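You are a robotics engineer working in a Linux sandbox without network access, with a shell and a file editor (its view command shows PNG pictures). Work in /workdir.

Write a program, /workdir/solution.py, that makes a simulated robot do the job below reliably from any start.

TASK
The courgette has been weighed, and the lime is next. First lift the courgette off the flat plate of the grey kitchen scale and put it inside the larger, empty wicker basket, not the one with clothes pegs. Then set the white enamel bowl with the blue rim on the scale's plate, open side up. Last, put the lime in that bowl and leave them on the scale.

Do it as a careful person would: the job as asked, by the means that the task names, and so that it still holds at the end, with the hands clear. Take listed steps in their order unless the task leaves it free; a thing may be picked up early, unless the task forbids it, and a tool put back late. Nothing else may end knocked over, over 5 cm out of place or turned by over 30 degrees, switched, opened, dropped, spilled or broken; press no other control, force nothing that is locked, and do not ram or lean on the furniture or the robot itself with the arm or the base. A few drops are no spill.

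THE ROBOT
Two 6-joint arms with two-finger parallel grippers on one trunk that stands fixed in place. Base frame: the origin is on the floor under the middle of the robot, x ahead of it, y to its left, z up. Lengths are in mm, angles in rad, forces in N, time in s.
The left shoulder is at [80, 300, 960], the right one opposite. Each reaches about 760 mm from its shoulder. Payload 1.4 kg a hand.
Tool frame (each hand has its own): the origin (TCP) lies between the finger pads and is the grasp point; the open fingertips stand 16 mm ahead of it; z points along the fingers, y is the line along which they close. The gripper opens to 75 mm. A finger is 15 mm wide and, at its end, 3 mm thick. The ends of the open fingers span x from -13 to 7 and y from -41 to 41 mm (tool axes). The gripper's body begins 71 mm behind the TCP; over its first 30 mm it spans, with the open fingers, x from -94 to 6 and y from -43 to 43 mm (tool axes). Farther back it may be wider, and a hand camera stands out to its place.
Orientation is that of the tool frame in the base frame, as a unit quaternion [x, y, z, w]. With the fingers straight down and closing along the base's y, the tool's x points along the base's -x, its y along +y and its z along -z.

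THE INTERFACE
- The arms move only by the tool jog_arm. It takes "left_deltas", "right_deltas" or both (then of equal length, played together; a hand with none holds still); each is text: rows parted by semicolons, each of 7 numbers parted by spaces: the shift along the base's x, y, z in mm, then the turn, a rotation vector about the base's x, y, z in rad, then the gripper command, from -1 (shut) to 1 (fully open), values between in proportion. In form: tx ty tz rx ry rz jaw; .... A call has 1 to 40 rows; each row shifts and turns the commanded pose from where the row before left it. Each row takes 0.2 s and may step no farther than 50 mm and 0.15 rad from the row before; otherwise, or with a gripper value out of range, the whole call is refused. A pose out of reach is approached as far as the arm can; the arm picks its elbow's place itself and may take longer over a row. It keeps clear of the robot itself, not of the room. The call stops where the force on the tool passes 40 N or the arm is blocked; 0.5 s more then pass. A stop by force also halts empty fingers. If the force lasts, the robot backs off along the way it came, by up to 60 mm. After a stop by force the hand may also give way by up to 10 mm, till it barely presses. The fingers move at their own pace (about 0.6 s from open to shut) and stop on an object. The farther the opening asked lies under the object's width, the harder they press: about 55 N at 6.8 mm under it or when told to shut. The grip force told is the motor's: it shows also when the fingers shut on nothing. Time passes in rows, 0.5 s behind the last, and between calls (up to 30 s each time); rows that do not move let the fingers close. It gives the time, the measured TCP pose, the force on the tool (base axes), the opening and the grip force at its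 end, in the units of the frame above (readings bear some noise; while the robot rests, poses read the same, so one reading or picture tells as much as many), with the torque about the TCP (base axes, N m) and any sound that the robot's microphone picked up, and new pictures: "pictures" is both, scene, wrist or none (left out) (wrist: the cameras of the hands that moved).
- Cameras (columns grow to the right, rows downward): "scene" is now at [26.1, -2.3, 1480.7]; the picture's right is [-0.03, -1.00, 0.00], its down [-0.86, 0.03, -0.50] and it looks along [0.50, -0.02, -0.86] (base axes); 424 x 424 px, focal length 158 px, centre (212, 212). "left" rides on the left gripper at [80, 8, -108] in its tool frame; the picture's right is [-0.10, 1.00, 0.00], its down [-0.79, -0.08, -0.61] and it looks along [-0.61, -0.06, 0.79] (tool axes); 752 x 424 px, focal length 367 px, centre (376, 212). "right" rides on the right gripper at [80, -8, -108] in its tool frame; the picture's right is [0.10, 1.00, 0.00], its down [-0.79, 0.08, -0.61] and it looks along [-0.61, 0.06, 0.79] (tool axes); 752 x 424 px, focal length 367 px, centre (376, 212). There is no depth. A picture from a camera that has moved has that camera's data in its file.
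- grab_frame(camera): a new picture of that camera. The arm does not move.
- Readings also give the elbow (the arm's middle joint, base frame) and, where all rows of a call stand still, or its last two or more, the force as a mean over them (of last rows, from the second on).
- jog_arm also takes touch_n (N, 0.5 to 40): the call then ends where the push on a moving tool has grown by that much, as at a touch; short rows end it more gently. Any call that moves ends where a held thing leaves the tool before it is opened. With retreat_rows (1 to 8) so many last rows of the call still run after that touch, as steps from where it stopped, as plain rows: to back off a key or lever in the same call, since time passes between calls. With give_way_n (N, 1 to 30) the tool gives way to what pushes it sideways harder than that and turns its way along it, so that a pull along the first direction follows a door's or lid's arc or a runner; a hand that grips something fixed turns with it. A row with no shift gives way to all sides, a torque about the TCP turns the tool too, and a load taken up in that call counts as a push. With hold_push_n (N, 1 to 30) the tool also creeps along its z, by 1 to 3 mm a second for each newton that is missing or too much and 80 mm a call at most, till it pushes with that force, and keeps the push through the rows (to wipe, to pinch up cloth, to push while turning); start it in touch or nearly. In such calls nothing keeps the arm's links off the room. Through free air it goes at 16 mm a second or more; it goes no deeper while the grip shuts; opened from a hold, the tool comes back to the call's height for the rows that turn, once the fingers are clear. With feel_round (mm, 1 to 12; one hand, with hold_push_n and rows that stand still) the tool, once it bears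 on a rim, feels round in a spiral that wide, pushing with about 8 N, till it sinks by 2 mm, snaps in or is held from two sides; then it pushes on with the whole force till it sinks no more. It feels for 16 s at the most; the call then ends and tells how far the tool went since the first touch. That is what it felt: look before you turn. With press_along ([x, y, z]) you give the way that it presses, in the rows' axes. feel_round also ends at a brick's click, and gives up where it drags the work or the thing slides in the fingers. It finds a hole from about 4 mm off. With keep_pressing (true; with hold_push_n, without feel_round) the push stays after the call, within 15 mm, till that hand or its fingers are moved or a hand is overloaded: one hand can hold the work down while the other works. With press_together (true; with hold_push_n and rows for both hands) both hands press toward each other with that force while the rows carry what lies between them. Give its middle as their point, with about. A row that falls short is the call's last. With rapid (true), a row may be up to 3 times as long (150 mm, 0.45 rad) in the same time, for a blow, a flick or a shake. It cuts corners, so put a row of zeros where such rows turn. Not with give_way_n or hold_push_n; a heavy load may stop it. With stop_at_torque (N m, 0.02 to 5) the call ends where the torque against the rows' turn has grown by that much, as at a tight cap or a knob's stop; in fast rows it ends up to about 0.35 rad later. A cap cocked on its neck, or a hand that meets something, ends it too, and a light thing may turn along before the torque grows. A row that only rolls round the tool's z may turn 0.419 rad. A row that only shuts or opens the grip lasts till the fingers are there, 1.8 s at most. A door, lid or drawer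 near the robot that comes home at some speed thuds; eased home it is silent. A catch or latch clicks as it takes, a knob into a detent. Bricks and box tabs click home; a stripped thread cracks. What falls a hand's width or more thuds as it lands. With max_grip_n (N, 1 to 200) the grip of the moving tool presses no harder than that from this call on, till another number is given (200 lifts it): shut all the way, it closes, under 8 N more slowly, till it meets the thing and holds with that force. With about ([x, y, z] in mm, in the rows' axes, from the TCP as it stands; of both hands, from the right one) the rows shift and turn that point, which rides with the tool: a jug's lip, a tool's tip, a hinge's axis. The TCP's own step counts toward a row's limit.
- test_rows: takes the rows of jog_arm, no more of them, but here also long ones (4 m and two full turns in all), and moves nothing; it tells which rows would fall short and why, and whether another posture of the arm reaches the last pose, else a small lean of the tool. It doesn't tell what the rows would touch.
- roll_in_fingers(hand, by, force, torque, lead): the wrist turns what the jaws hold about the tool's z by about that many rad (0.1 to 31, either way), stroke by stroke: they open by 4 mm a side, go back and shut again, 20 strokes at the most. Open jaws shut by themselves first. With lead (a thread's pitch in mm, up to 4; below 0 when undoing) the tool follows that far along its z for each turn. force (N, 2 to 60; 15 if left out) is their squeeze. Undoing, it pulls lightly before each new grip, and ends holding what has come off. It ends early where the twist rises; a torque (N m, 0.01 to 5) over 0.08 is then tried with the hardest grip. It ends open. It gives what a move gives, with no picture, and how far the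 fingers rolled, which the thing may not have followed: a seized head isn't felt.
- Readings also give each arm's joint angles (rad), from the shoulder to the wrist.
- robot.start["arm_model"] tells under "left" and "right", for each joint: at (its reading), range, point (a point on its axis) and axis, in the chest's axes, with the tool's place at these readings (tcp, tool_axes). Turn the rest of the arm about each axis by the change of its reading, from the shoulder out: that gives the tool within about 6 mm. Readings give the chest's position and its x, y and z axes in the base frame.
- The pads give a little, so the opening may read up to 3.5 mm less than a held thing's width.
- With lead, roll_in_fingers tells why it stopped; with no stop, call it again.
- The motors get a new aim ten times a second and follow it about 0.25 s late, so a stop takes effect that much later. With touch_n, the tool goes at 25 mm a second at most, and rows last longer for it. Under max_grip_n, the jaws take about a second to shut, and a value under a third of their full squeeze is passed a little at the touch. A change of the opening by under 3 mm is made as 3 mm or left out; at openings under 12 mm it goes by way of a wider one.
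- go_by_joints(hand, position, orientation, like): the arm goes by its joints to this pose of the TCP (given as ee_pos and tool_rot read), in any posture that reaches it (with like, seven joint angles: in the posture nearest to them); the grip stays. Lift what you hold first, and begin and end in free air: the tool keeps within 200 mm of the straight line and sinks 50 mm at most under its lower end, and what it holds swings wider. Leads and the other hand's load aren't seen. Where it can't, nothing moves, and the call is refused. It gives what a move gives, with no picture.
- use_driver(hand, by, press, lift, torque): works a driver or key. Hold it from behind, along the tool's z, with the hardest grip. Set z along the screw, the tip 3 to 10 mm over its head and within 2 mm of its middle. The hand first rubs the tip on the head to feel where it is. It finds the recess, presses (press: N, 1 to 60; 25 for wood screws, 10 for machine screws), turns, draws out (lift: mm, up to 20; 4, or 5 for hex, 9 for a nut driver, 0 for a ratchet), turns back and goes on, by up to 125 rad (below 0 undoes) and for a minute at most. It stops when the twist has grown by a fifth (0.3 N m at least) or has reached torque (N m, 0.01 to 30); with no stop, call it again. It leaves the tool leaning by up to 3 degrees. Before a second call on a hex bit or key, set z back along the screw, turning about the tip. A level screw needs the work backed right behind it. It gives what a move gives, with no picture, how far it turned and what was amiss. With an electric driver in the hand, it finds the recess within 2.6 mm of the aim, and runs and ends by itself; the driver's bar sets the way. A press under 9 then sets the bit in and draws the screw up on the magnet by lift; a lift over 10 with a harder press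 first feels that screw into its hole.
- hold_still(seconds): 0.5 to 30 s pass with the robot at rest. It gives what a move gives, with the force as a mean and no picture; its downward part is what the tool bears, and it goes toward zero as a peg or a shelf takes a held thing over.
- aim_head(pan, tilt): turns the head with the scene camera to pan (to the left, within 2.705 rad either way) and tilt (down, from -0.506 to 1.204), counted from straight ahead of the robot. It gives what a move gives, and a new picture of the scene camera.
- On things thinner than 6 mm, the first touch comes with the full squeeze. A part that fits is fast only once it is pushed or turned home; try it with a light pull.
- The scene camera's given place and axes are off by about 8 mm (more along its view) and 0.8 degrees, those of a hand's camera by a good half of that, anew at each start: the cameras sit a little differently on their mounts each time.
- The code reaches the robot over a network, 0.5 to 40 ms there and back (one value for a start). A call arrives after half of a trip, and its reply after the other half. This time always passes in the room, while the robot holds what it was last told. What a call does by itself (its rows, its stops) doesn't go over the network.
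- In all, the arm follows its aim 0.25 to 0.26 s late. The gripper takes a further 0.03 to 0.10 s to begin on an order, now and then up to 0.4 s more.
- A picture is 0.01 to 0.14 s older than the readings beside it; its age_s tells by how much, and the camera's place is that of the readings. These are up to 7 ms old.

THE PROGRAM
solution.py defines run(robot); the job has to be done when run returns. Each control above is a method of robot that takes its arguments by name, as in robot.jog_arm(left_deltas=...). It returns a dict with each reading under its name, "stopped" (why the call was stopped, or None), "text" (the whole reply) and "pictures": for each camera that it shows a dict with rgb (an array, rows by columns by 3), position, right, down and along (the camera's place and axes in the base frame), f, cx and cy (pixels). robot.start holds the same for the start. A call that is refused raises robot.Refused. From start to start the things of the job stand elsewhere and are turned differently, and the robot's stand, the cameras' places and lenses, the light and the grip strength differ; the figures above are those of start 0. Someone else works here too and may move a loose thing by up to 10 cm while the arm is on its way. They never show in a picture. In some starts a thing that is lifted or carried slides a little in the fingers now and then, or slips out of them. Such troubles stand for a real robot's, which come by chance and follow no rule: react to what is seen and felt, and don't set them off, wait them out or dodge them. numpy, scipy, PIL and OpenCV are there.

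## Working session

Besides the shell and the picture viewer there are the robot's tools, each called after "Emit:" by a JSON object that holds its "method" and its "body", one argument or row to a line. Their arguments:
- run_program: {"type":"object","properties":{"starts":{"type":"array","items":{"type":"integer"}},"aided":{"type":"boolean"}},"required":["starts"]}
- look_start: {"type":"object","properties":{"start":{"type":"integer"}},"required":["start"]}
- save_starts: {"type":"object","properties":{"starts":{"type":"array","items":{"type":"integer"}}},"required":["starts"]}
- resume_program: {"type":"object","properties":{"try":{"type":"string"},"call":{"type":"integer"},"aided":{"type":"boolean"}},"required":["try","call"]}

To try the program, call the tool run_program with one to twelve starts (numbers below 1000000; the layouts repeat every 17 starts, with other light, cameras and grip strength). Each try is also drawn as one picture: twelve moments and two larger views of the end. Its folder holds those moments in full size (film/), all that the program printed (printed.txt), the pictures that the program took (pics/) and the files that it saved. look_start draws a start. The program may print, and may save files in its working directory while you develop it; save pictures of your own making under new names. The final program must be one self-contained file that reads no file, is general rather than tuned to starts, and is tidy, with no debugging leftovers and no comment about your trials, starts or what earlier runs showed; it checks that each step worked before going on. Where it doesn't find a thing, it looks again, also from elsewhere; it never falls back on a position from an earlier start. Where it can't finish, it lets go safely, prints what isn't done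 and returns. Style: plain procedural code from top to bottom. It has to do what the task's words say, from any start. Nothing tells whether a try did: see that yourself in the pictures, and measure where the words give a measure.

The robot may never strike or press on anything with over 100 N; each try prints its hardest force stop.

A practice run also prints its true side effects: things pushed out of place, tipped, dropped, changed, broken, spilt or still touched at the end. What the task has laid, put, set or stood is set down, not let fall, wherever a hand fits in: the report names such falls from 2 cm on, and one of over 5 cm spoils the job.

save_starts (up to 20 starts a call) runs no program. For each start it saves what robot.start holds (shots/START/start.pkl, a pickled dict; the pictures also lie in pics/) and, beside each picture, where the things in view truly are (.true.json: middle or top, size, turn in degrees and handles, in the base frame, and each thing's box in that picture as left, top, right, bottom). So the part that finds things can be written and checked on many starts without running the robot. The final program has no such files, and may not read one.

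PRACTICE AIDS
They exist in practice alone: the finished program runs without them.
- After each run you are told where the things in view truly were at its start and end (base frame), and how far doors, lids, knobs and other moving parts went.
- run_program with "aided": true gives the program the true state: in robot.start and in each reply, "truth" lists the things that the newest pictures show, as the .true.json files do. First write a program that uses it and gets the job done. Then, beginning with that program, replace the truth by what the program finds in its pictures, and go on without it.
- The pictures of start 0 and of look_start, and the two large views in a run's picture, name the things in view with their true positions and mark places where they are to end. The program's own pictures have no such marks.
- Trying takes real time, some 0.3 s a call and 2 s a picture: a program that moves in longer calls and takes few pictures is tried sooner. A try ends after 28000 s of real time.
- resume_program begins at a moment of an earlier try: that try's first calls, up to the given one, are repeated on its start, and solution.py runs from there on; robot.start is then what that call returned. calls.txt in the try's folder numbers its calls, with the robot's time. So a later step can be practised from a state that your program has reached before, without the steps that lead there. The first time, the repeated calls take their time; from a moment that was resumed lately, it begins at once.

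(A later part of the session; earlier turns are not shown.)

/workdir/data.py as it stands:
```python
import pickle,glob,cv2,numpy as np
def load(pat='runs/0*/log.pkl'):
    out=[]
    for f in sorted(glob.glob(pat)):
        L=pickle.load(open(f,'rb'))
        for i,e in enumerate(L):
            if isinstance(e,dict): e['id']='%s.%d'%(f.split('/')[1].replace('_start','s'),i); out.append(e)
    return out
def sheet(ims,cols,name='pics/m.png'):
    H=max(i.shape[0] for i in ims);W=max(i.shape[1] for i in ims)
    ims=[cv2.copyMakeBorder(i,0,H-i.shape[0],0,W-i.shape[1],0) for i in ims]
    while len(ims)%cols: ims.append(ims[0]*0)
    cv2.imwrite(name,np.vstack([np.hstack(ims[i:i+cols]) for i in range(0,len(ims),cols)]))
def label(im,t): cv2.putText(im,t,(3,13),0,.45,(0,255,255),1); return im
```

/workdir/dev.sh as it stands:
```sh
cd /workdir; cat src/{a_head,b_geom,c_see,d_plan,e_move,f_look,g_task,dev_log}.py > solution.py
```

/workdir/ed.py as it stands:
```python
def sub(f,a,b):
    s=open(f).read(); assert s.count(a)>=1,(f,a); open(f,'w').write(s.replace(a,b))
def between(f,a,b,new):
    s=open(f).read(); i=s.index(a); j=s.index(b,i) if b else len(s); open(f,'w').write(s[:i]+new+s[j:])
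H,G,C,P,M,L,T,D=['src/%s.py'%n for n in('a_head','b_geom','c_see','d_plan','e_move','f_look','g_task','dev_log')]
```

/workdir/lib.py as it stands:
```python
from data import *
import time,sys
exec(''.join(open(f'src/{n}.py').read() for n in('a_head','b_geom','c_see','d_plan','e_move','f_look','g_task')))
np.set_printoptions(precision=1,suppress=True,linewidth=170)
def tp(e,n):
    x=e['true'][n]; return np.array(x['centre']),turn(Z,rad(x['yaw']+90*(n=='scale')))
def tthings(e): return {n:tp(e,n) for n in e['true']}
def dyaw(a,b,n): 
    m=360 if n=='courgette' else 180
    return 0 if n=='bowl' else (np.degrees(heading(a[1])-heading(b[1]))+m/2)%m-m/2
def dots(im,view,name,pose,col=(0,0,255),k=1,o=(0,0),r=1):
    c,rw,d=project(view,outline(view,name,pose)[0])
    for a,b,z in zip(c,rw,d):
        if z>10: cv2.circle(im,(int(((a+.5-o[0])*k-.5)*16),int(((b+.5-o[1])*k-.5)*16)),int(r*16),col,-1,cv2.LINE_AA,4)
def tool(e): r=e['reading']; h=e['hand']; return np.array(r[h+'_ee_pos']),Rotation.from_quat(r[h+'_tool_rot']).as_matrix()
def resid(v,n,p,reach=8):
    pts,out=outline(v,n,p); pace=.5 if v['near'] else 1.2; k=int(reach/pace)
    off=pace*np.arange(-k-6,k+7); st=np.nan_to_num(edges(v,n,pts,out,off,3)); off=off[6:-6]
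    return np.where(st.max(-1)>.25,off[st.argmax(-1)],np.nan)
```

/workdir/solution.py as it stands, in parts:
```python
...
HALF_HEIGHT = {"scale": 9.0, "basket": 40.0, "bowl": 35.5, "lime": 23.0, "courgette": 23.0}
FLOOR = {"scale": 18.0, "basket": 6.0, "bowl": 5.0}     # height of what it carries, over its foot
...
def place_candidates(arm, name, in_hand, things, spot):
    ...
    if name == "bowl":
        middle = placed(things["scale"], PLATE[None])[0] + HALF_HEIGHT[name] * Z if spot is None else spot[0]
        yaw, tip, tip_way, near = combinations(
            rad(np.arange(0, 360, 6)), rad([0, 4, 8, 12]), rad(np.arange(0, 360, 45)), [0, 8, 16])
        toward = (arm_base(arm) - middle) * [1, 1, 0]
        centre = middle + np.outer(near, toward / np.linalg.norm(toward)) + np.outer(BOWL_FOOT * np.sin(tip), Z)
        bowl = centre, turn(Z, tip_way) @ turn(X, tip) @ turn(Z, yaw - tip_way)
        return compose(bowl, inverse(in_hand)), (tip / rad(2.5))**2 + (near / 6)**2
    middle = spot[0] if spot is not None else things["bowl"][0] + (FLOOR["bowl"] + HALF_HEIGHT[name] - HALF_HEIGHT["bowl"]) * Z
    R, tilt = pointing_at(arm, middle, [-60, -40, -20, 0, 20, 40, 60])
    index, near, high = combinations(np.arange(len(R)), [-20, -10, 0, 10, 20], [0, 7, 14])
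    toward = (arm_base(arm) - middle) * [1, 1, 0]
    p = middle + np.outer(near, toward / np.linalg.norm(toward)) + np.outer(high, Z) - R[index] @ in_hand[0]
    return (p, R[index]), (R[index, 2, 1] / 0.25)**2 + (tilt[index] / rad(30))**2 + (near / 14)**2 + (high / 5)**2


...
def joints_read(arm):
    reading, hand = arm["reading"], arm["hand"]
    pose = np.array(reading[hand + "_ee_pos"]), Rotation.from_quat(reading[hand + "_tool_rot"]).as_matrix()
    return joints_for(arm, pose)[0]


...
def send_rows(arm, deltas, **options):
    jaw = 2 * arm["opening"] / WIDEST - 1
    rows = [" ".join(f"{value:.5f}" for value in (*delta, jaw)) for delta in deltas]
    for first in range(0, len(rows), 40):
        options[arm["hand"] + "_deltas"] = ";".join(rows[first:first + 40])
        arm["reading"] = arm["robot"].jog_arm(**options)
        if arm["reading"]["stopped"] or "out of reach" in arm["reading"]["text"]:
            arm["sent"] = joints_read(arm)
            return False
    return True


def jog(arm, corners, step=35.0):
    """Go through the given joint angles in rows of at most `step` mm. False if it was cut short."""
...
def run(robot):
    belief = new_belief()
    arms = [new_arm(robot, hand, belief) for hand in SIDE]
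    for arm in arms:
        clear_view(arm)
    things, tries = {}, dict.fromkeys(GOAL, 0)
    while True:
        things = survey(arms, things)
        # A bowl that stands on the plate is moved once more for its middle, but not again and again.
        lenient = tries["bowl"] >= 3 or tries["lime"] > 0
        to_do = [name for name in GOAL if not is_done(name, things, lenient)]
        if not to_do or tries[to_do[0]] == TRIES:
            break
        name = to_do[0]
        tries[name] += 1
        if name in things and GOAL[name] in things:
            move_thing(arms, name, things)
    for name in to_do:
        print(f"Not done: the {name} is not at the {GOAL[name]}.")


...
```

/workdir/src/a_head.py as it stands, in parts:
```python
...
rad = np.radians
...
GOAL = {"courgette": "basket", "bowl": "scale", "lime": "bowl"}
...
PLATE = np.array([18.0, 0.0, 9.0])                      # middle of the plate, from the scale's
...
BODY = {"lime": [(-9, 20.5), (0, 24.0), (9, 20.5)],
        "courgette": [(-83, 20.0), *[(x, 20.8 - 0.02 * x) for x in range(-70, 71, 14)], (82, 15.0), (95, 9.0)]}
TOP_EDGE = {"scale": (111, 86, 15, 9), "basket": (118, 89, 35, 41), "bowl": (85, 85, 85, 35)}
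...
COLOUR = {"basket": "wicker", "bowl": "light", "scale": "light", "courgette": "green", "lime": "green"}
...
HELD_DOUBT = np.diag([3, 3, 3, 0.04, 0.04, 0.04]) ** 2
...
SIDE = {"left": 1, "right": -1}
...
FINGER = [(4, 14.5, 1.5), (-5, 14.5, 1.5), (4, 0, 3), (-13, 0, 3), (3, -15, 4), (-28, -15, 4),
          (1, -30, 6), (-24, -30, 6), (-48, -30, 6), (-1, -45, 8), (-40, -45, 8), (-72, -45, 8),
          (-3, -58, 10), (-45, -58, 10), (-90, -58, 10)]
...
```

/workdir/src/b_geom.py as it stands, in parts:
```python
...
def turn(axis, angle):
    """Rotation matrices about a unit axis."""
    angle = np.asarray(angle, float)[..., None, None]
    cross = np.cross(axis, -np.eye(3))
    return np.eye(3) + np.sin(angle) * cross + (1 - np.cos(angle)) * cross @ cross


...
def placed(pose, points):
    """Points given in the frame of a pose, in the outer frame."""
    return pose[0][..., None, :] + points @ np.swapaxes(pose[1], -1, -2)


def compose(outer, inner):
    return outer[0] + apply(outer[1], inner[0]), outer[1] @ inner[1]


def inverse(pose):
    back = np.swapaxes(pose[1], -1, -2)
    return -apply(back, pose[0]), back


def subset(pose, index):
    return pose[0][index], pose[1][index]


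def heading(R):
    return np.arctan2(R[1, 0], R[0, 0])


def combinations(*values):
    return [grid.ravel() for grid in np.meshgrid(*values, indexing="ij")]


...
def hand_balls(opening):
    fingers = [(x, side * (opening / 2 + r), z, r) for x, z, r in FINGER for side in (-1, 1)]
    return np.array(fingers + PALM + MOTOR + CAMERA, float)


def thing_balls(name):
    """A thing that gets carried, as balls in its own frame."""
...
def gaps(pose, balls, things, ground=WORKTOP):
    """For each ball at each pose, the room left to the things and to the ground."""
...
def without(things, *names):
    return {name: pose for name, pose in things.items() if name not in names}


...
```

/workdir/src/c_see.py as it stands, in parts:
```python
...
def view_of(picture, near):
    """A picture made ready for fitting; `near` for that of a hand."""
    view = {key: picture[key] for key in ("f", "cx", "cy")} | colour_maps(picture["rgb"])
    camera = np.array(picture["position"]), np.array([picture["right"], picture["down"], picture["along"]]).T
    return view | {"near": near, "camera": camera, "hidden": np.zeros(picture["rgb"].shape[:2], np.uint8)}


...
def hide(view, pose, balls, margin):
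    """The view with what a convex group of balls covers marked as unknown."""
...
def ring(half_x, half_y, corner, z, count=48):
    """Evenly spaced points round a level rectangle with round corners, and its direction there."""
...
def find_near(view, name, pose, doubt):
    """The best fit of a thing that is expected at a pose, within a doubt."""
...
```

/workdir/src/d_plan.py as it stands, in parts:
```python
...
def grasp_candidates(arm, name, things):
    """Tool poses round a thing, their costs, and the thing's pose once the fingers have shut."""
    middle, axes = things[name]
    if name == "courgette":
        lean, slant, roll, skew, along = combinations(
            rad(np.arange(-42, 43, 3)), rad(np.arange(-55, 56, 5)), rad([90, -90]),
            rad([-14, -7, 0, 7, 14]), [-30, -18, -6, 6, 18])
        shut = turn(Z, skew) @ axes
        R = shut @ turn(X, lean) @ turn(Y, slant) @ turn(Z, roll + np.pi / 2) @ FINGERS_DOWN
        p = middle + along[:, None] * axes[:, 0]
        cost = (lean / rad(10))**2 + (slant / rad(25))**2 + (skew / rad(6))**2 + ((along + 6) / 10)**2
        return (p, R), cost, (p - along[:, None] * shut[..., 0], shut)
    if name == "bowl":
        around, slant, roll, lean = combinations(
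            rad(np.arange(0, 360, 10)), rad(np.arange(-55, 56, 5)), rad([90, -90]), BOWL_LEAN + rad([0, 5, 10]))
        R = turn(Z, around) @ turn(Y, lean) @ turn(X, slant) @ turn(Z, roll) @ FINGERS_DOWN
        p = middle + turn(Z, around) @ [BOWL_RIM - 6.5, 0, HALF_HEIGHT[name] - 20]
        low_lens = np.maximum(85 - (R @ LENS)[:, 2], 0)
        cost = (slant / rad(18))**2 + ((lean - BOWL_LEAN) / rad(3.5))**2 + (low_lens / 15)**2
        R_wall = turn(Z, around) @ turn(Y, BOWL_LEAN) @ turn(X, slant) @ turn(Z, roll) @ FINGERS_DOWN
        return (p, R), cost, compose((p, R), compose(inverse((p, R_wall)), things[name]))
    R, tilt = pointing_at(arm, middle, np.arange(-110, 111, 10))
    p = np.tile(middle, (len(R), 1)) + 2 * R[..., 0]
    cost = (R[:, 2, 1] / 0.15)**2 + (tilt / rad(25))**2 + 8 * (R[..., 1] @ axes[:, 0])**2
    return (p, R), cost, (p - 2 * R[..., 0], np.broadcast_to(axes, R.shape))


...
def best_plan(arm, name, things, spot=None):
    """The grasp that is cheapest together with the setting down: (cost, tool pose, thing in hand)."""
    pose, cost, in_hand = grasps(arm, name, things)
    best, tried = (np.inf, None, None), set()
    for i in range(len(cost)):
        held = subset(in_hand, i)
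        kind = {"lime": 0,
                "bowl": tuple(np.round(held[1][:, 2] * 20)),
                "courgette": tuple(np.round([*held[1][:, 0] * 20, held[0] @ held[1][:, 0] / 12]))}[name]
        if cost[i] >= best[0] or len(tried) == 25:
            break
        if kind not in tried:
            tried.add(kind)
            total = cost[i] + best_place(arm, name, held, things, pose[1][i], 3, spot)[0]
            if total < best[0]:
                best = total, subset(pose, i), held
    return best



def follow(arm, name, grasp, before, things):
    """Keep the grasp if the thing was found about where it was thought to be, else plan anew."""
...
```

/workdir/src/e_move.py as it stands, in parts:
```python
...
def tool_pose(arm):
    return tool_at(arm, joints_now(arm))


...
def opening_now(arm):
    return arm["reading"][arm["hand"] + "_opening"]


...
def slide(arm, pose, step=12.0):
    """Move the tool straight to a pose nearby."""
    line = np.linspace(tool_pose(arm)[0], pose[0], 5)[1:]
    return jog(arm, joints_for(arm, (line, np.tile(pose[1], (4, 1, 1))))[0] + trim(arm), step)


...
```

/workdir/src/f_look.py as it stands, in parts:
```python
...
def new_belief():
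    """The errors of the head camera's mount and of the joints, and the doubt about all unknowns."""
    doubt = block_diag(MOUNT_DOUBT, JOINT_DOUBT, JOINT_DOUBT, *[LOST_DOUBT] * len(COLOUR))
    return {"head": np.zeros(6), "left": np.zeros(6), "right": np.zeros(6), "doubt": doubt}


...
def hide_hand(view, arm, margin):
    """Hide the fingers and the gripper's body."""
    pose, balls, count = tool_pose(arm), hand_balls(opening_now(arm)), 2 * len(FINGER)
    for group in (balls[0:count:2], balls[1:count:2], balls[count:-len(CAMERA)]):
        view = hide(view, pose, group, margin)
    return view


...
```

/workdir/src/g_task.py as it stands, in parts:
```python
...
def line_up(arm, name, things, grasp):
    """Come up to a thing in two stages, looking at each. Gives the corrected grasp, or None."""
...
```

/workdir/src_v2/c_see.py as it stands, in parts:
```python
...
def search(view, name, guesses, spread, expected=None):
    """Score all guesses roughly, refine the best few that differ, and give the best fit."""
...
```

View /workdir/pics/m.png

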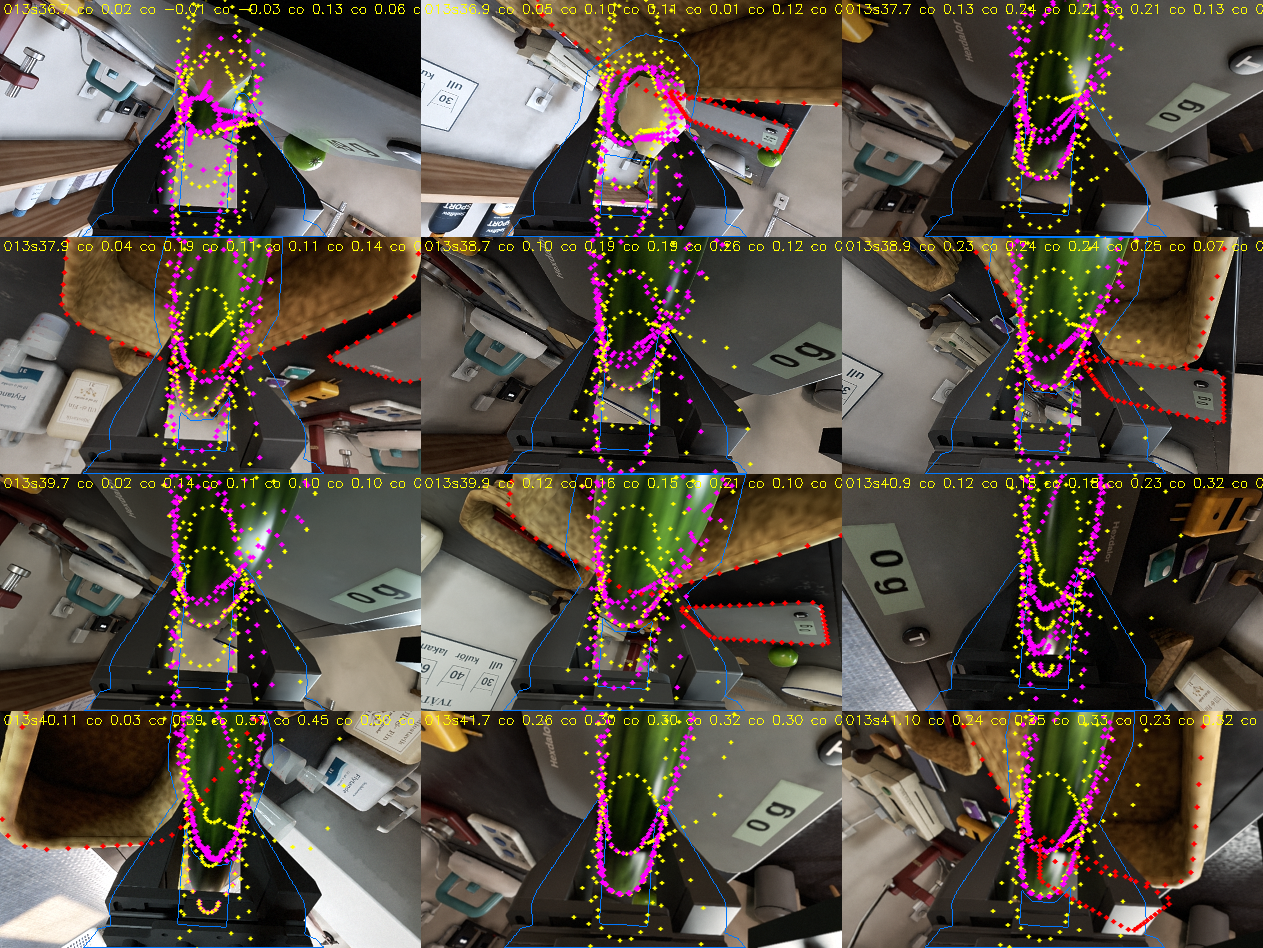

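```bash
cd /workdir && cat t_grip.py; ls runs | tr '\n' ' '; python - <<'E'
from data import *
L=load('runs/013_start40/log.pkl')
print(L[11]['true']['courgette']); print(L[11]['arm'].keys())
E
```

```text
from lib import *
import lib
_f=find_near
def fn(*a):
    f=_f(*a); M.append('%.2f/%.2f'%(f['agrees'],f['merit'])); return f
lib.find_near=fn
for e in load(sys.argv[1]):
    if not any(f['who']=='check_grip' and f['name']=='courgette' for f in e['fits']): continue
    arm=e['arm']|{'reading':e['reading']}; v=view_of(e['pic'],True); v['camera']=e['fits'][0]['camera']; v=hide_hand(v,arm,3)
    h0=arm['held'][1]; M=[]; T=tp(e,'courgette'); p0=compose(tool_pose(arm),h0); check_grip(arm,v); p=compose(tool_pose(arm),arm['held'][1])
    print(e['id'],'err',(p0[0]-T[0]).round(),'->',(p[0]-T[0]).round(),'yaw %.0f -> %.0f'%(dyaw(p0,T,'courgette'),dyaw(p,T,'courgette')),'turn %.0f'%np.degrees(angle_between(p[1],p0[1])),*M)
002_start1 003_start0 004_start0 005_start2 006_start16 007_start12 007_start15 007_start3 007_start9 008_start16 009_start17 009_start18 009_start19 009_start20 009_start21 009_start22 009_start23 009_start24 009_start25 010_start26 010_start27 011_start28 011_start29 011_start30 011_start31 011_start32 011_start33 011_start34 011_start35 012_start30 012_start33 012_start34 013_start36 013_start37 013_start38 013_start39 013_start40 013_start41 013_start42 013_start47 {'name': 'courgette', 'centre': [588.0, -466.0, 1078.0], 'size': [209.0, 47.0, 46.0], 'yaw': -107.0, 'tilt': 21, 'foot_top_z': [1020.0, 1135.0]}
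dict_keys(['hand', 'belief', 'opening', 'held', 'sent'])
```

```bash
cd /workdir && cat > t_grip.py <<'E'
from lib import *
import lib
def tdip(e):
    a,b=e['true']['courgette']['foot_top_z']; d=np.arange(0,90.); h=163*np.sin(rad(d))+46
    return d[np.argmin(abs(h-(b-a)))]
def rows(pats):
    for pat in pats:
        for e in load(pat):
            if any(f['who']=='check_grip' and f['name']=='courgette' for f in e['fits']) and 'belief' in e['arm']: yield e
E_=list(rows(['runs/01[1-3]*/log.pkl']))
def test(fn,show=False):
    out=[]
    for e in E_:
        arm=e['arm']|{'reading':e['reading']}; v=view_of(e['pic'],True); v['camera']=e['fits'][0]['camera']; v=hide_hand(v,arm,3)
        h0=arm['held'][1]; T=tp(e,'courgette'); p0=compose(tool_pose(arm),h0); fn(arm,v); p=compose(tool_pose(arm),arm['held'][1])
        dip=lambda p:np.degrees(np.arcsin(p[1][2,0]))
        out.append([np.linalg.norm(p0[0]-T[0]),np.linalg.norm(p[0]-T[0]),abs(abs(dip(p0))-tdip(e)),abs(abs(dip(p))-tdip(e))])
        if show: print('%-10s'%e['id'],(p0[0]-T[0]).round(),'->',(p[0]-T[0]).round(),'dip %.0f -> %.0f true %.0f'%(dip(p0),dip(p),tdip(e)))
    return np.array(out)
if __name__=='__main__':
    o=test(check_grip,True); print(o.mean(0),o.max(0))
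E
python t_grip.py
```

```text
Traceback (most recent call last):
  File "/workdir/t_grip.py", line 10, in <module>
    E_=list(rows(['runs/01[1-3]*/log.pkl']))
  File "/workdir/t_grip.py", line 9, in rows
    if any(f['who']=='check_grip' and f['name']=='courgette' for f in e['fits']) and 'belief' in e['arm']: yield e
       ~~~^^^^^^^^^^^^^^^^^^^^^^^^^^^^^^^^^^^^^^^^^^^^^^^^^^^^^^^^^^^^^^^^^^^^^^
  File "/workdir/t_grip.py", line 9, in <genexpr>
    if any(f['who']=='check_grip' and f['name']=='courgette' for f in e['fits']) and 'belief' in e['arm']: yield e
           ~^^^^^^^
KeyError: 'who'
```

```bash
cd /workdir && sed -i "s/f\['who'\]=='check_grip'/f.get('who')=='check_grip'/" t_grip.py && python t_grip.py
```

```text
012s30.7   [ 3. 11.  3.] -> [ 3. 11.  3.] dip -2 -> -2 true 3
012s30.9   [-26. -31.  45.] -> [ 2.  4. -6.] dip 25 -> 59 true 89
012s33.7   [-2. 15.  2.] -> [-2. 15.  2.] dip -3 -> -3 true 2
012s33.9   [ 0. 11. -5.] -> [ 4. 12. -6.] dip 15 -> 15 true 22
012s34.7   [-5.  1.  1.] -> [-2.  2.  1.] dip -0 -> -2 true 1
012s34.9   [ 4. -3. -5.] -> [ 4. -3. -5.] dip -16 -> -16 true 17
013s36.7   [-2. -7.  5.] -> [-2. -7.  5.] dip -5 -> -5 true 2
013s36.9   [-5. -9.  6.] -> [-5. -9.  6.] dip 1 -> 1 true 18
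013s37.7   [-12.   4.   2.] -> [-9.  6.  1.] dip -1 -> -2 true 1
013s37.9   [-4. -6. -1.] -> [-4. -6. -1.] dip -3 -> -3 true 5
013s38.7   [4. 3. 5.] -> [7. 5. 4.] dip -2 -> -2 true 1
013s38.9   [6. 1. 1.] -> [ 6.  2. -1.] dip 4 -> 5 true 9
013s39.7   [-10.   4.   4.] -> [-10.   4.   4.] dip -2 -> -2 true 0
013s39.9   [-9.  2.  1.] -> [-8.  3. -1.] dip 10 -> 9 true 16
013s40.9   [ 4. -7.  5.] -> [ 8. -7.  5.] dip -0 -> 1 true 1
013s40.11  [  1. -15.   7.] -> [ 13. -50.  -5.] dip 19 -> -5 true 25
013s41.7   [-6.  1.  3.] -> [-5.  2.  2.] dip -0 -> -1 true 1
013s41.10  [-3.  1.  1.] -> [-3.  3. -0.] dip 1 -> -0 true 4
013s42.7   [18.  7.  4.] -> [19.  9.  4.] dip -2 -> -2 true 0
013s42.9   [22.  5. -2.] -> [22.  7. -5.] dip 9 -> 9 true 15
013s47.7   [-3.  3.  5.] -> [  1.  11. -10.] dip -2 -> 7 true 1
013s47.9   [ 16.  -6. -10.] -> [ 15.  -7. -11.] dip 11 -> 11 true 7
[13.2 12.9  6.1  5.4] [60.2 51.9 64.3 29.9]
```

```bash
cd /workdir && cat > t_g2.py <<'E'
from t_grip import *
def variant(hidegap,slide,gain,floor,small):
    def cg(arm,view):
        name, in_hand = arm["held"]
        tool = tool_pose(arm)
        if hidegap: view=hide(view,tool,hand_balls(opening_now(arm))[:2*len(FINGER)],3)
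        before, hinge = compose(tool, in_hand), tool[1][:, 1]
        best = find_near(view, name, before, HELD_DOUBT); M=[best['merit']]
        to_beat = max(best["merit"] + gain, floor); chg=False
        for swivel in rad([0, -30, 30, -60, 60]):
            pose = compose(tool, compose((0 * Z, turn(Y, swivel)), in_hand))
            play = np.array([[*np.cross(hinge, pose[0] - tool[0]), *hinge], [*Z, 0, 0, 0], [*pose[1][:, 0], 0, 0, 0]])
            play *= [[0.25], [slide[0]], [slide[1] + slide[2] * abs(swivel)]]
            fit = find_near(view, name, pose, 3 * HELD_DOUBT + play.T @ play); M.append(fit['merit'])
            if fit["merit"] > to_beat:
                best, to_beat, chg = fit, fit["merit"], True
        if chg or (small and best["agrees"] > 0.15 and best["merit"] > 0.1):
            arm["held"] = name, compose(inverse(tool), best["pose"])
        if SHOW: print('      ',' '.join('%.2f'%m for m in M))
    return cg
SHOW=True
o=test(variant(True,(10,5,25),.06,.2,False),True); print(o.mean(0),o.max(0))
E
python t_g2.py
```

```text
       0.07 0.21 0.15 0.23 0.08 -0.03
012s30.7   [ 3. 11.  3.] -> [ 14.  22. -11.] dip -2 -> 5 true 3
       0.03 0.14 0.29 0.44 0.27 0.42
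012s30.9   [-26. -31.  45.] -> [ 1.  2. -3.] dip 25 -> 59 true 89
       0.15 0.17 0.16 0.34 0.13 0.04
012s33.7   [-2. 15.  2.] -> [ 17.  56. -16.] dip -3 -> 11 true 2
       0.18 0.18 0.17 0.11 0.11 0.04
012s33.9   [ 0. 11. -5.] -> [ 0. 11. -5.] dip 15 -> 15 true 22
       0.10 0.19 0.16 0.13 0.08 0.17
012s34.7   [-5.  1.  1.] -> [-5.  1.  1.] dip -0 -> -0 true 1
       0.16 0.16 0.16 0.18 0.01 0.31
012s34.9   [ 4. -3. -5.] -> [  6. -13. -27.] dip -16 -> 18 true 17
       0.01 -0.01 -0.03 -0.13 -0.02 -0.08
013s36.7   [-2. -7.  5.] -> [-2. -7.  5.] dip -5 -> -5 true 2
       0.05 0.08 0.12 -0.03 0.12 0.05
013s36.9   [-5. -9.  6.] -> [-5. -9.  6.] dip 1 -> 1 true 18
       0.10 0.18 0.16 0.13 0.08 0.24
013s37.7   [-12.   4.   2.] -> [ -1.  10. -26.] dip -1 -> 21 true 1
       0.13 0.30 0.16 0.30 0.06 0.22
013s37.9   [-4. -6. -1.] -> [ -5. -17. -27.] dip -3 -> 25 true 5
       0.19 0.19 0.15 0.43 0.12 0.04
013s38.7   [4. 3. 5.] -> [ 21.  12. -11.] dip -2 -> 18 true 1
       0.21 0.21 0.19 0.39 0.10 0.08
013s38.9   [6. 1. 1.] -> [ 20.   3. -12.] dip 4 -> 21 true 9
       0.10 0.15 0.12 0.21 0.10 0.08
013s39.7   [-10.   4.   4.] -> [  8.  44. -18.] dip -2 -> 5 true 0
       0.16 0.31 0.16 0.19 0.14 0.09
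013s39.9   [-9.  2.  1.] -> [ -2.  -9. -18.] dip 10 -> 24 true 16
       0.16 0.19 0.18 0.21 0.17 0.28
013s40.9   [ 4. -7.  5.] -> [ 25. -26. -28.] dip -0 -> -28 true 1
       0.18 0.19 0.18 0.21 0.05 0.27
013s40.11  [  1. -15.   7.] -> [ 18. -46. -15.] dip 19 -> -8 true 25
       0.12 0.18 0.18 0.19 0.10 0.42
013s41.7   [-6.  1.  3.] -> [ 11.  11. -27.] dip -0 -> 33 true 1
       0.07 0.18 0.17 0.17 0.09 0.36
013s41.10  [-3.  1.  1.] -> [ 16.  13. -31.] dip 1 -> 31 true 4
       0.13 0.16 0.16 0.22 0.13 0.10
013s42.7   [18.  7.  4.] -> [ 31.  33. -12.] dip -2 -> 4 true 0
       0.14 0.21 0.16 0.26 0.09 0.12
013s42.9   [22.  5. -2.] -> [ 24.   9. -16.] dip 9 -> 19 true 15
       0.06 0.15 0.14 0.29 0.12 0.12
013s47.7   [-3.  3.  5.] -> [  2.  11. -10.] dip -2 -> 8 true 1
       0.34 0.36 0.23 0.15 0.04 0.11
013s47.9   [ 16.  -6. -10.] -> [ 16.  -6. -10.] dip 11 -> 11 true 7
[13.2 28.1  6.1 12.4] [60.2 60.5 64.3 31.5]
```

```bash
cd /workdir && cat > t_g3.py <<'E'
from t_grip import *
ims=[]
for e in E_:
    if e['id'] in('012s30.9','013s40.11','013s36.9','013s47.7','013s47.9','012s33.9'):
        v=view_of(e['pic'],True); g=(v['green']*255).astype(np.uint8)[:,226:526]
        ims.append(label(np.hstack([e['pic']['rgb'][:,226:526,::-1],cv2.cvtColor(g,8)]).copy(),e['id']))
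sheet([cv2.resize(i,None,fx=.7,fy=.7) for i in ims],3,'pics/n.png')
E
python t_g3.py
```

```text
(no output)
```

View /workdir/pics/n.png

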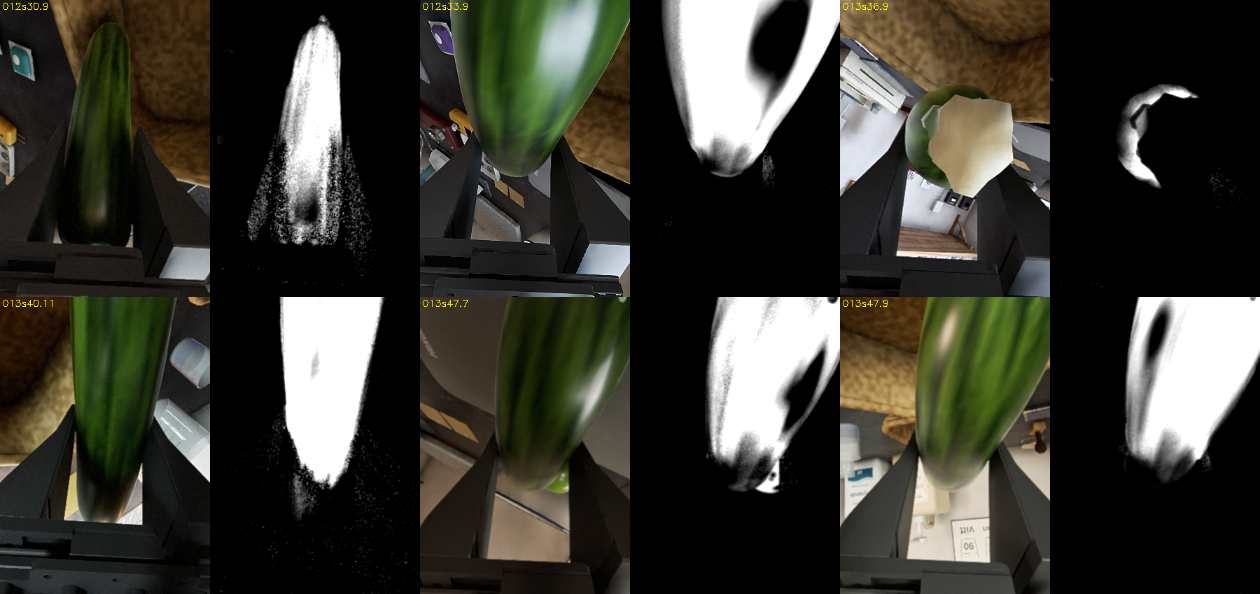

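```bash
cd /workdir && cat > t_g2.py <<'E'
from t_grip import *
def cg(arm,view):
    name, in_hand = arm["held"]
    tool = tool_pose(arm)
    view=hide(view,tool,hand_balls(opening_now(arm))[:2*len(FINGER)],3) if GAP else view
    free=view['hidden']==0
    count,labels,stats,_=cv2.connectedComponentsWithStats(np.uint8((view['green']>0.5)&free))
    seen=np.zeros_like(view['hidden'])
    if count>1:
        cv2.fillConvexPoly(seen,cv2.convexHull(cv2.findNonZero(np.uint8(labels==1+stats[1:,4].argmax()))),1)
    seen=(seen>0)&free
    balls=np.array([(x,0,0,r) for x,r in BODY[name]]); blank=view|{'hidden':0*view['hidden']}
    sw,sl=combinations(rad(np.arange(-75,76,7.5)),np.arange(-60,61,15.))
    poses=compose((0*Z,turn(Y,sw)),(in_hand[0]+np.outer(sl,in_hand[1][:,0]),in_hand[1]))
    poses=poses[0],poses[1]
    sc=[]
    for i in range(len(sw)):
        m=(hide(blank,compose(tool,subset(poses,i)),balls,0)['hidden']>0)&free
        sc.append((m&seen).sum()/max((m|seen).sum(),1))
    sc=np.array(sc); i0=np.argmin(abs(sw)+abs(sl)); tot=sc-0.1*abs(sw)-0.001*abs(sl); i=tot.argmax()
    if SHOW: print('                                                      iou0 %.2f best %.2f sw %.0f sl %.0f'%(sc[i0],sc[i],np.degrees(sw[i]),sl[i]),end='\r')
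    if sc[i]>0.6: arm['held']=name,subset(poses,i)
    R.append('iou0 %.2f best %.2f sw %.0f sl %.0f'%(sc[i0],sc[i],np.degrees(sw[i]),sl[i]))
SHOW=False
import io,contextlib
for GAP in(True,):
    R=[]; b=io.StringIO(); t=time.time()
    with contextlib.redirect_stdout(b): o=test(cg,True)
    for l,r in zip(b.getvalue().split('\n'),R): print(l,r)
    print(o.mean(0),o.max(0),(time.time()-t)/len(R))
E
python t_g2.py
```

```text
012s30.7   [ 3. 11.  3.] -> [ 3. 12.  2.] dip -2 -> -16 true 3 iou0 0.78 best 0.95 sw -15 sl 0
012s30.9   [-26. -31.  45.] -> [-13. -23.  24.] dip 25 -> 56 true 89 iou0 0.22 best 0.80 sw 53 sl -30
012s33.7   [-2. 15.  2.] -> [ 4. 23. -7.] dip -3 -> -35 true 2 iou0 0.55 best 0.71 sw -38 sl 0
012s33.9   [ 0. 11. -5.] -> [  4.  12. -10.] dip 15 -> 3 true 22 iou0 0.73 best 0.86 sw -15 sl 0
012s34.7   [-5.  1.  1.] -> [-5. -0.  2.] dip -0 -> -14 true 1 iou0 0.85 best 0.92 sw -15 sl 0
012s34.9   [ 4. -3. -5.] -> [ 4. -3. -5.] dip -16 -> -16 true 17 iou0 0.97 best 0.97 sw 0 sl 0
013s36.7   [-2. -7.  5.] -> [-2. -7.  5.] dip -5 -> -5 true 2 iou0 0.00 best 0.14 sw 15 sl 30
013s36.9   [-5. -9.  6.] -> [-5. -9.  6.] dip 1 -> 1 true 18 iou0 0.00 best 0.00 sw 0 sl 0
013s37.7   [-12.   4.   2.] -> [-12.   3.   3.] dip -1 -> -15 true 1 iou0 0.86 best 0.94 sw -15 sl 0
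013s37.9   [-4. -6. -1.] -> [-4. -6.  0.] dip -3 -> -11 true 5 iou0 0.92 best 0.96 sw -7 sl 0
013s38.7   [4. 3. 5.] -> [5. 4. 4.] dip -2 -> -9 true 1 iou0 0.85 best 0.94 sw -7 sl 0
013s38.9   [6. 1. 1.] -> [6. 1. 1.] dip 4 -> 4 true 9 iou0 0.91 best 0.91 sw 0 sl 0
013s39.7   [-10.   4.   4.] -> [-9.  5.  3.] dip -2 -> -9 true 0 iou0 0.80 best 0.95 sw -7 sl 0
013s39.9   [-9.  2.  1.] -> [-9.  2. -0.] dip 10 -> 2 true 16 iou0 0.84 best 0.94 sw -7 sl 0
013s40.9   [ 4. -7.  5.] -> [ 4. -7.  5.] dip -0 -> -0 true 1 iou0 0.95 best 0.95 sw 0 sl 0
013s40.11  [  1. -15.   7.] -> [  1. -15.   7.] dip 19 -> 19 true 25 iou0 0.94 best 0.94 sw 0 sl 0
013s41.7   [-6.  1.  3.] -> [-6.  1.  3.] dip -0 -> -7 true 1 iou0 0.89 best 0.96 sw -7 sl 0
013s41.10  [-3.  1.  1.] -> [-2.  2.  0.] dip 1 -> -5 true 4 iou0 0.87 best 0.91 sw -7 sl 0
013s42.7   [18.  7.  4.] -> [18.  8.  5.] dip -2 -> -16 true 0 iou0 0.78 best 0.88 sw -15 sl 0
013s42.9   [22.  5. -2.] -> [22.  5. -2.] dip 9 -> 9 true 15 iou0 0.79 best 0.79 sw 0 sl 0
013s47.7   [-3.  3.  5.] -> [-3.  3.  5.] dip -2 -> -2 true 1 iou0 0.78 best 0.78 sw 0 sl 0
013s47.9   [ 16.  -6. -10.] -> [ 16.  -6. -10.] dip 11 -> 11 true 7 iou0 0.88 best 0.88 sw 0 sl 0
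[13.2 12.6  6.1 10.4] [60.2 35.9 64.3 33.4] 0.15578764135187323
```

```bash
cd /workdir && cat > t_g2.py <<'E'
from t_grip import *
R=[]
def cg(arm,view):
    name, in_hand = arm["held"]
    before=compose(tool_pose(arm),in_hand)
    covered = hide(view, before, thing_balls(name), 0)["hidden"] > view["hidden"]
    R.append(view['green'][covered].mean())
test(cg); print(*['%s %.2f |'%(e['id'],r) for e,r in zip(E_,R)])
E
python t_g2.py
```

```text
012s30.7 0.62 | 012s30.9 0.32 | 012s33.7 0.55 | 012s33.9 0.58 | 012s34.7 0.75 | 012s34.9 0.83 | 013s36.7 0.28 | 013s36.9 0.17 | 013s37.7 0.69 | 013s37.9 0.78 | 013s38.7 0.66 | 013s38.9 0.78 | 013s39.7 0.66 | 013s39.9 0.78 | 013s40.9 0.72 | 013s40.11 0.76 | 013s41.7 0.73 | 013s41.10 0.76 | 013s42.7 0.72 | 013s42.9 0.77 | 013s47.7 0.66 | 013s47.9 0.82 |
```

```bash
cd /workdir && python - <<'E'
from ed import *
sub(L,'''    best = find_near(view, name, before, HELD_DOUBT)
    to_beat''','''    if name == "courgette":
        # So near the lens its edges mislead: they are fitted only if it has clearly left its place.
        covered = hide(view, before, thing_balls(name), 0)["hidden"] > view["hidden"]
        if view["green"][covered].sum() > 0.45 * covered.sum():
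            return
    best = find_near(view, name, before, HELD_DOUBT)
    to_beat''')
sub(P,"    return best\n\n\n\n","    return best\n\n\n")
E
python t_grip.py | tail -1
cat > plan_test.py <<'E'
import json,time,sys
exec(''.join(open(f'src/{n}.py').read() for n in('a_head','b_geom','c_see','d_plan','e_move','f_look')))
np.set_printoptions(precision=0,suppress=True,linewidth=170)
NAMES={'courgette':'courgette','mending basket':'basket','enamel bowl':'bowl','lime':'lime','kitchen scale':'scale'}
def from_truth(tr):
    return {NAMES[x['name']]:(np.array(x['centre']),turn(Z,rad(x['yaw']+90*(x['name']=='kitchen scale')))) for x in tr if x['name'] in NAMES}
def truth(s): return from_truth(json.load(open(f'shots/{s}/pics/000_scene.true.json'))['things'])
def desc(R): return 'tilt %2.0f lean %3.0f slant %3.0f'%(np.degrees(np.arccos(-R[2,2])),np.degrees(np.arcsin(R[2,1])),np.degrees(np.arctan2(-R[2,0],-R[2,2])))
def stage(s,name):
    T=truth(s)
    if name!='courgette': T['courgette']=(T['basket'][0]-11*Z,T['basket'][1]@turn(Z,.5))
    if name=='lime': T['bowl']=(placed(T['scale'],PLATE[None])[0]+35.5*Z,np.eye(3))
    return T
def arms(): b=new_belief(); return [{'hand':h,'belief':b} for h in SIDE]
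if __name__=='__main__':
    for s in range(17):
        T=truth(s); print(s,*['%s%s'%(n[:2],T[n][0][:2]) for n in COLOUR],'y%.0f'%np.degrees(heading(T['basket'][1])),'|',*['/'.join('%.0f'%best_plan(a,n,stage(s,n))[0] for a in arms()) for n in GOAL])
E
python plan_test.py; grep -h "true co" runs/0{09,1}*/log.txt >/dev/null; python - <<'E'
import glob,re,numpy as np
for f in sorted(glob.glob('/workdir/runs/0*/log.txt')):
    T=[l for l in open(f) if l.strip().startswith('true')]
    if len(T)<2: continue
    g=lambda l:{a:np.array(b.split(),float) for a,b in re.findall(r'(\w\w)\[(.*?)\]',l)}
    a=g(T[0]); o=''
    txt=open(f).read()
    for n in('ba','sc'):
        b=g(T[-1])
        if n in a and n in b and np.linalg.norm(a[n]-b[n])>25: o+=' %s %s->%s'%(n,a[n][:2],(b[n]-a[n])[:2])
    for n,full in(('bo','bowl'),('li','lime'),('co','courgette')):
        m=re.search(r'travel<line_up.* %s\[(.*?)\]'%n,txt)
        if m and n in a:
            d=np.array(m.group(1).split(),float)-a[n]
            if np.linalg.norm(d)>20: o+=' %s %s->%s'%(n,a[n][:2],d[:2])
    if o: print(f.split('/')[3],o)
E
```

```text
[13.2 10.8  6.1  4.5] [60.2 22.7 64.3 29.9]
0 ba[ 551. -457.] bo[531. 295.] sc[540. -59.] co[550. -59.] li[510. 100.] y-32 | inf/17 2/inf 12/5
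1 ba[ 592. -397.] bo[553. 324.] sc[590. -89.] co[600. -89.] li[501.  55.] y-103 | inf/20 18/inf 33/7
2 ba[ 635. -298.] bo[676. 450.] sc[640.  43.] co[650.  43.] li[546. 179.] y30 | inf/49 11/inf 26/inf
3 ba[ 545. -411.] bo[494. 330.] sc[540. -95.] co[550. -95.] li[608.  78.] y160 | inf/12 4/inf 13/37
4 ba[ 558. -346.] bo[614. 368.] sc[590. -34.] co[600. -34.] li[612. 117.] y79 | inf/19 6/inf 17/inf
5 ba[ 549. -360.] bo[500. 366.] sc[575.   0.] co[585.   0.] li[550. 176.] y12 | inf/20 1/inf 9/38
6 ba[ 590. -459.] bo[565. 230.] sc[ 590. -124.] co[ 600. -124.] li[501.  13.] y-135 | inf/23 31/57 inf/6
7 ba[ 546. -450.] bo[567. 308.] sc[ 540. -123.] co[ 550. -123.] li[499. 135.] y-62 | inf/8 12/inf 21/12
8 ba[ 525. -294.] bo[496. 468.] sc[540.  72.] co[550.  72.] li[500. 247.] y-163 | inf/20 0/inf 3/inf
9 ba[ 534. -430.] bo[512. 291.] sc[ 540. -120.] co[ 550. -120.] li[555.  88.] y-21 | inf/11 11/inf 20/14
10 ba[ 612. -251.] bo[588. 349.] sc[590.   2.] co[600.   2.] li[557. 171.] y-96 | inf/38 4/inf 13/50
11 ba[ 546. -280.] bo[515. 384.] sc[565.   0.] co[575.   0.] li[547. 167.] y50 | inf/19 0/inf 10/46
12 ba[ 506. -352.] bo[504. 432.] sc[490. -21.] co[500. -21.] li[414. 169.] y-19 | inf/8 0/inf 4/6
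13 ba[ 584. -340.] bo[600. 353.] sc[590.  21.] co[600.  21.] li[574. 178.] y-54 | inf/31 2/inf 10/inf
14 ba[ 566. -341.] bo[562. 330.] sc[590. -95.] co[600. -95.] li[638.  85.] y-7 | inf/17 21/inf 41/inf
15 ba[ 494. -342.] bo[507. 420.] sc[490. -22.] co[500. -22.] li[465. 156.] y-155 | inf/6 0/inf 7/6
16 ba[ 613. -306.] bo[597. 398.] sc[590.  19.] co[600.  19.] li[569. 199.] y104 | inf/34 3/inf 10/infTraceback (most recent call last):
  File "<stdin>", line 6, in <module>
  File "<stdin>", line 5, in <lambda>
ValueError: could not convert string to float: '600,'
```

```bash
cd /workdir && cat > moved.py <<'E'
import glob,re,numpy as np
for f in sorted(glob.glob('/workdir/runs/0[01][0-9]*/log.txt')):
    if int(f.split('/')[3][:3])<7: continue
    T=[l for l in open(f) if l.strip().startswith('true')]
    if len(T)<2: continue
    g=lambda l:{a:np.array(b.replace(',',' ').split(),float) for a,b in re.findall(r'(\w\w)\[(.*?)\]',l)}
    a=g(T[0]); o=''
    txt=open(f).read()
    for n in('ba','sc'):
        b=g(T[-1])
        if n in a and n in b and np.linalg.norm(a[n]-b[n])>25: o+=' %s %s->%s'%(n,a[n][:2],(b[n]-a[n])[:2])
    for n,full in(('bo','bowl'),('li','lime'),('co','courgette')):
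        m=re.search(r'travel<line_up.* %s\[(.*?)\]'%n,txt)
        if m and n in a:
            d=np.array(m.group(1).split(),float)-a[n]
            if np.linalg.norm(d)>20: o+=' %s %s->%s'%(n,a[n][:2],d[:2])
    if o: print(f.split('/')[3],o)
E
python moved.py
cat > t_disp.py <<'E'
from plan_test import *
from multiprocessing import Pool
def job(s):
    out=[]
    for moved,name in(('basket','courgette'),('bowl','bowl'),('lime','lime')):
        row=''
        for a in range(0,360,45):
            T=stage(s,name); d=turn(Z,rad(a))@[100,0,0]; T[moved]=(T[moved][0]+d,T[moved][1])
            balls=thing_balls(moved) if moved!='basket' else np.c_[ring(*TOP_EDGE['basket'])[0]*[.9,.9,0]-[0,0,35],np.zeros(48)]
            clash=gaps(T[moved],balls,without(T,moved),0).min()<3 or T[moved][0][0]<400+{'basket':60,'bowl':50,'lime':15}[moved]
            row+='  - ' if clash else '%3.0f '%min(best_plan(a,name,T)[0] for a in arms())
        out.append(row)
    return '%2d '%s+' | '.join(out)
if __name__=='__main__':
    with Pool(2) as p: print('\n'.join(p.map(job,range(17))))
E
time OMP_NUM_THREADS=1 python t_disp.py
```

```text
009_start22  ba [ 549. -360.]->[ 20. -42.]
009_start23  ba [ 590. -459.]->[ 8. 59.]
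010_start27  ba [ 612. -251.]->[-37. -67.]
011_start31  ba [ 566. -341.]->[ 50. -33.]
011_start32  ba [ 494. -342.]->[  2. -76.]
011_start35  bo [553. 324.]->[ 43. -40.]
012_start33  bo [597. 398.]->[ -8. -57.]
013_start39  bo [500. 366.]->[ 54. -54.]
013_start40  bo [565. 230.]->[ 33. -54.]
013_start41  ba [ 546. -450.]->[30. 62.]
 0  41  30  14  10   -  10  27  42  |   2   2   1   2   -   1   2   2  |  14  13  12   5   -   -   -   - 
 1  59  39  19  13  13  14  26  59  |  19  19  18  18  18  18  18  18  |  36  21  12   8   -   6   -   - 
 2  65  58 inf  86  56  49  50  61  |  57  49  17  10  10  10  10  29  |  31  25  23  24  24  25   -   - 
 3  31  21   9   8   -   8  18  31  |   5   4   4   -   -   -   4   4  |  40  19  13  12  12   -   -  50 
 4  44  33  21  19   -  19  21  33  |  12   9   6   5   5   5   6   8  |  39  19  16  15  13   -   -   - 
 5  28  25  20  19   -  19  22  28  |   1   2   2   -   -   -   0   1  |  11  10   9   9   9   -   -   - 
 6  53  37  17  11  11  15  30  52  |  32  32  31  31   9   2   9  31  |  21  14   8   5   -   5   -   - 
 7  31  17   5   4   -   8  18  30  |  11  11  12  12  12  11  11   9  |  22  22  21  14   -   9   5  11 
 8  27  24  22   -   -   -  21  24  |   0   1   1   -   -   -   0   0  |   4   4   3   3   -   -   -   - 
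 9  30  20   9   8   -   8  16  30  |   9  10  11   -   -   -   9   9  |  24  21  20  15   7   6   -  24 
10  70   -   -   -  26  23  33  63  |   6   4   3   3   3   3   3   4  |  19  18  15  14  14   -   -   - 
11  33  26   -  20   -  15  18  30  |   1   1   2   -   -   -   0   0  |  13  11  10  10   9   -   -   - 
12  26  16   8   -   -   -   9  21  |   1   1   1   -   -   -   0   0  |   4   4   -   -   -   -   -  16 
13  48  43  42  26  25  29  35  38  |   5   5   2   3   3   3   -   2  |  13  12  10  10  10   -   -   - 
14  39   -   -  16  15  15  21  36  |  20  20  21  21  19  21  19  19  | inf  50  40  30   8   -   - inf 
15  16  10   6   -   -   -   7  12  |   0   1   1   -   -   -   0   0  |   8   7   7   -   -   -   -   - 
16  72  68  51  32  25  25  38  66  |   5   5   3   3   2   2   3   3  |  11  11  10  10  10   -   -   - 
real	3m3.480s
user	5m42.661s
sys	0m10.947s
```

```bash
cd /workdir && python - <<'E'
from ed import *
sub(M,'''        arm["reading"] = arm["robot"].jog_arm(**options)
        if arm["reading"]["stopped"] or "out of reach" in arm["reading"]["text"]:
            arm["sent"] = joints_read(arm)
''','''        try:
            arm["reading"] = arm["robot"].jog_arm(**options)
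            cut_short = arm["reading"]["stopped"] or "out of reach" in arm["reading"]["text"]
        except arm["robot"].Refused:
            cut_short = True
        if cut_short:
            arm["sent"] = joints_read(arm)
''')
sub(P,'''    middle = spot[0] if spot is not None else things["bowl"][0] + (FLOOR["bowl"] + HALF_HEIGHT[name] - HALF_HEIGHT["bowl"]) * Z
''','''    in_bowl = things["bowl"][0] + (FLOOR["bowl"] + HALF_HEIGHT[name] - HALF_HEIGHT["bowl"]) * Z
    middle = in_bowl if spot is None else spot[0]
''')
sub(T,'''        print(f"Not done: the {name} is not at the {GOAL[name]}.")''','''        print(f"Not done: the {name} is not {'on' if name == 'bowl' else 'in'} the {GOAL[name]}.")''')
E
cat > final.sh <<'E'
cd /workdir; cat src/{a_head,b_geom,c_see,d_plan,e_move,f_look,g_task}.py > solution.py
E
bash final.sh; python - <<'E'
import ast,re
s=open('/workdir/solution.py').read(); t=ast.parse(s)
names=[n.name for n in t.body if isinstance(n,ast.FunctionDef)]+[x.id for n in t.body if isinstance(n,ast.Assign) for tg in n.targets for x in ast.walk(tg) if isinstance(x,ast.Name)]
print([n for n in names if len(re.findall(r'\b%s\b'%n,s))<2]); print([i+1 for i,l in enumerate(s.split('\n')) if len(l)>116], len(s.split('\n')))
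for f in t.body:
    if isinstance(f,ast.FunctionDef):
        st={x.id for x in ast.walk(f) if isinstance(x,ast.Name) and isinstance(x.ctx,ast.Store)}|{a.arg for a in f.args.args}
        ld={x.id for x in ast.walk(f) if isinstance(x,ast.Name) and isinstance(x.ctx,ast.Load)}
        if st-ld-{'_'}: print(f.name,st-ld)
E
bash dev.sh
```

```text
[]
[] 1194
```

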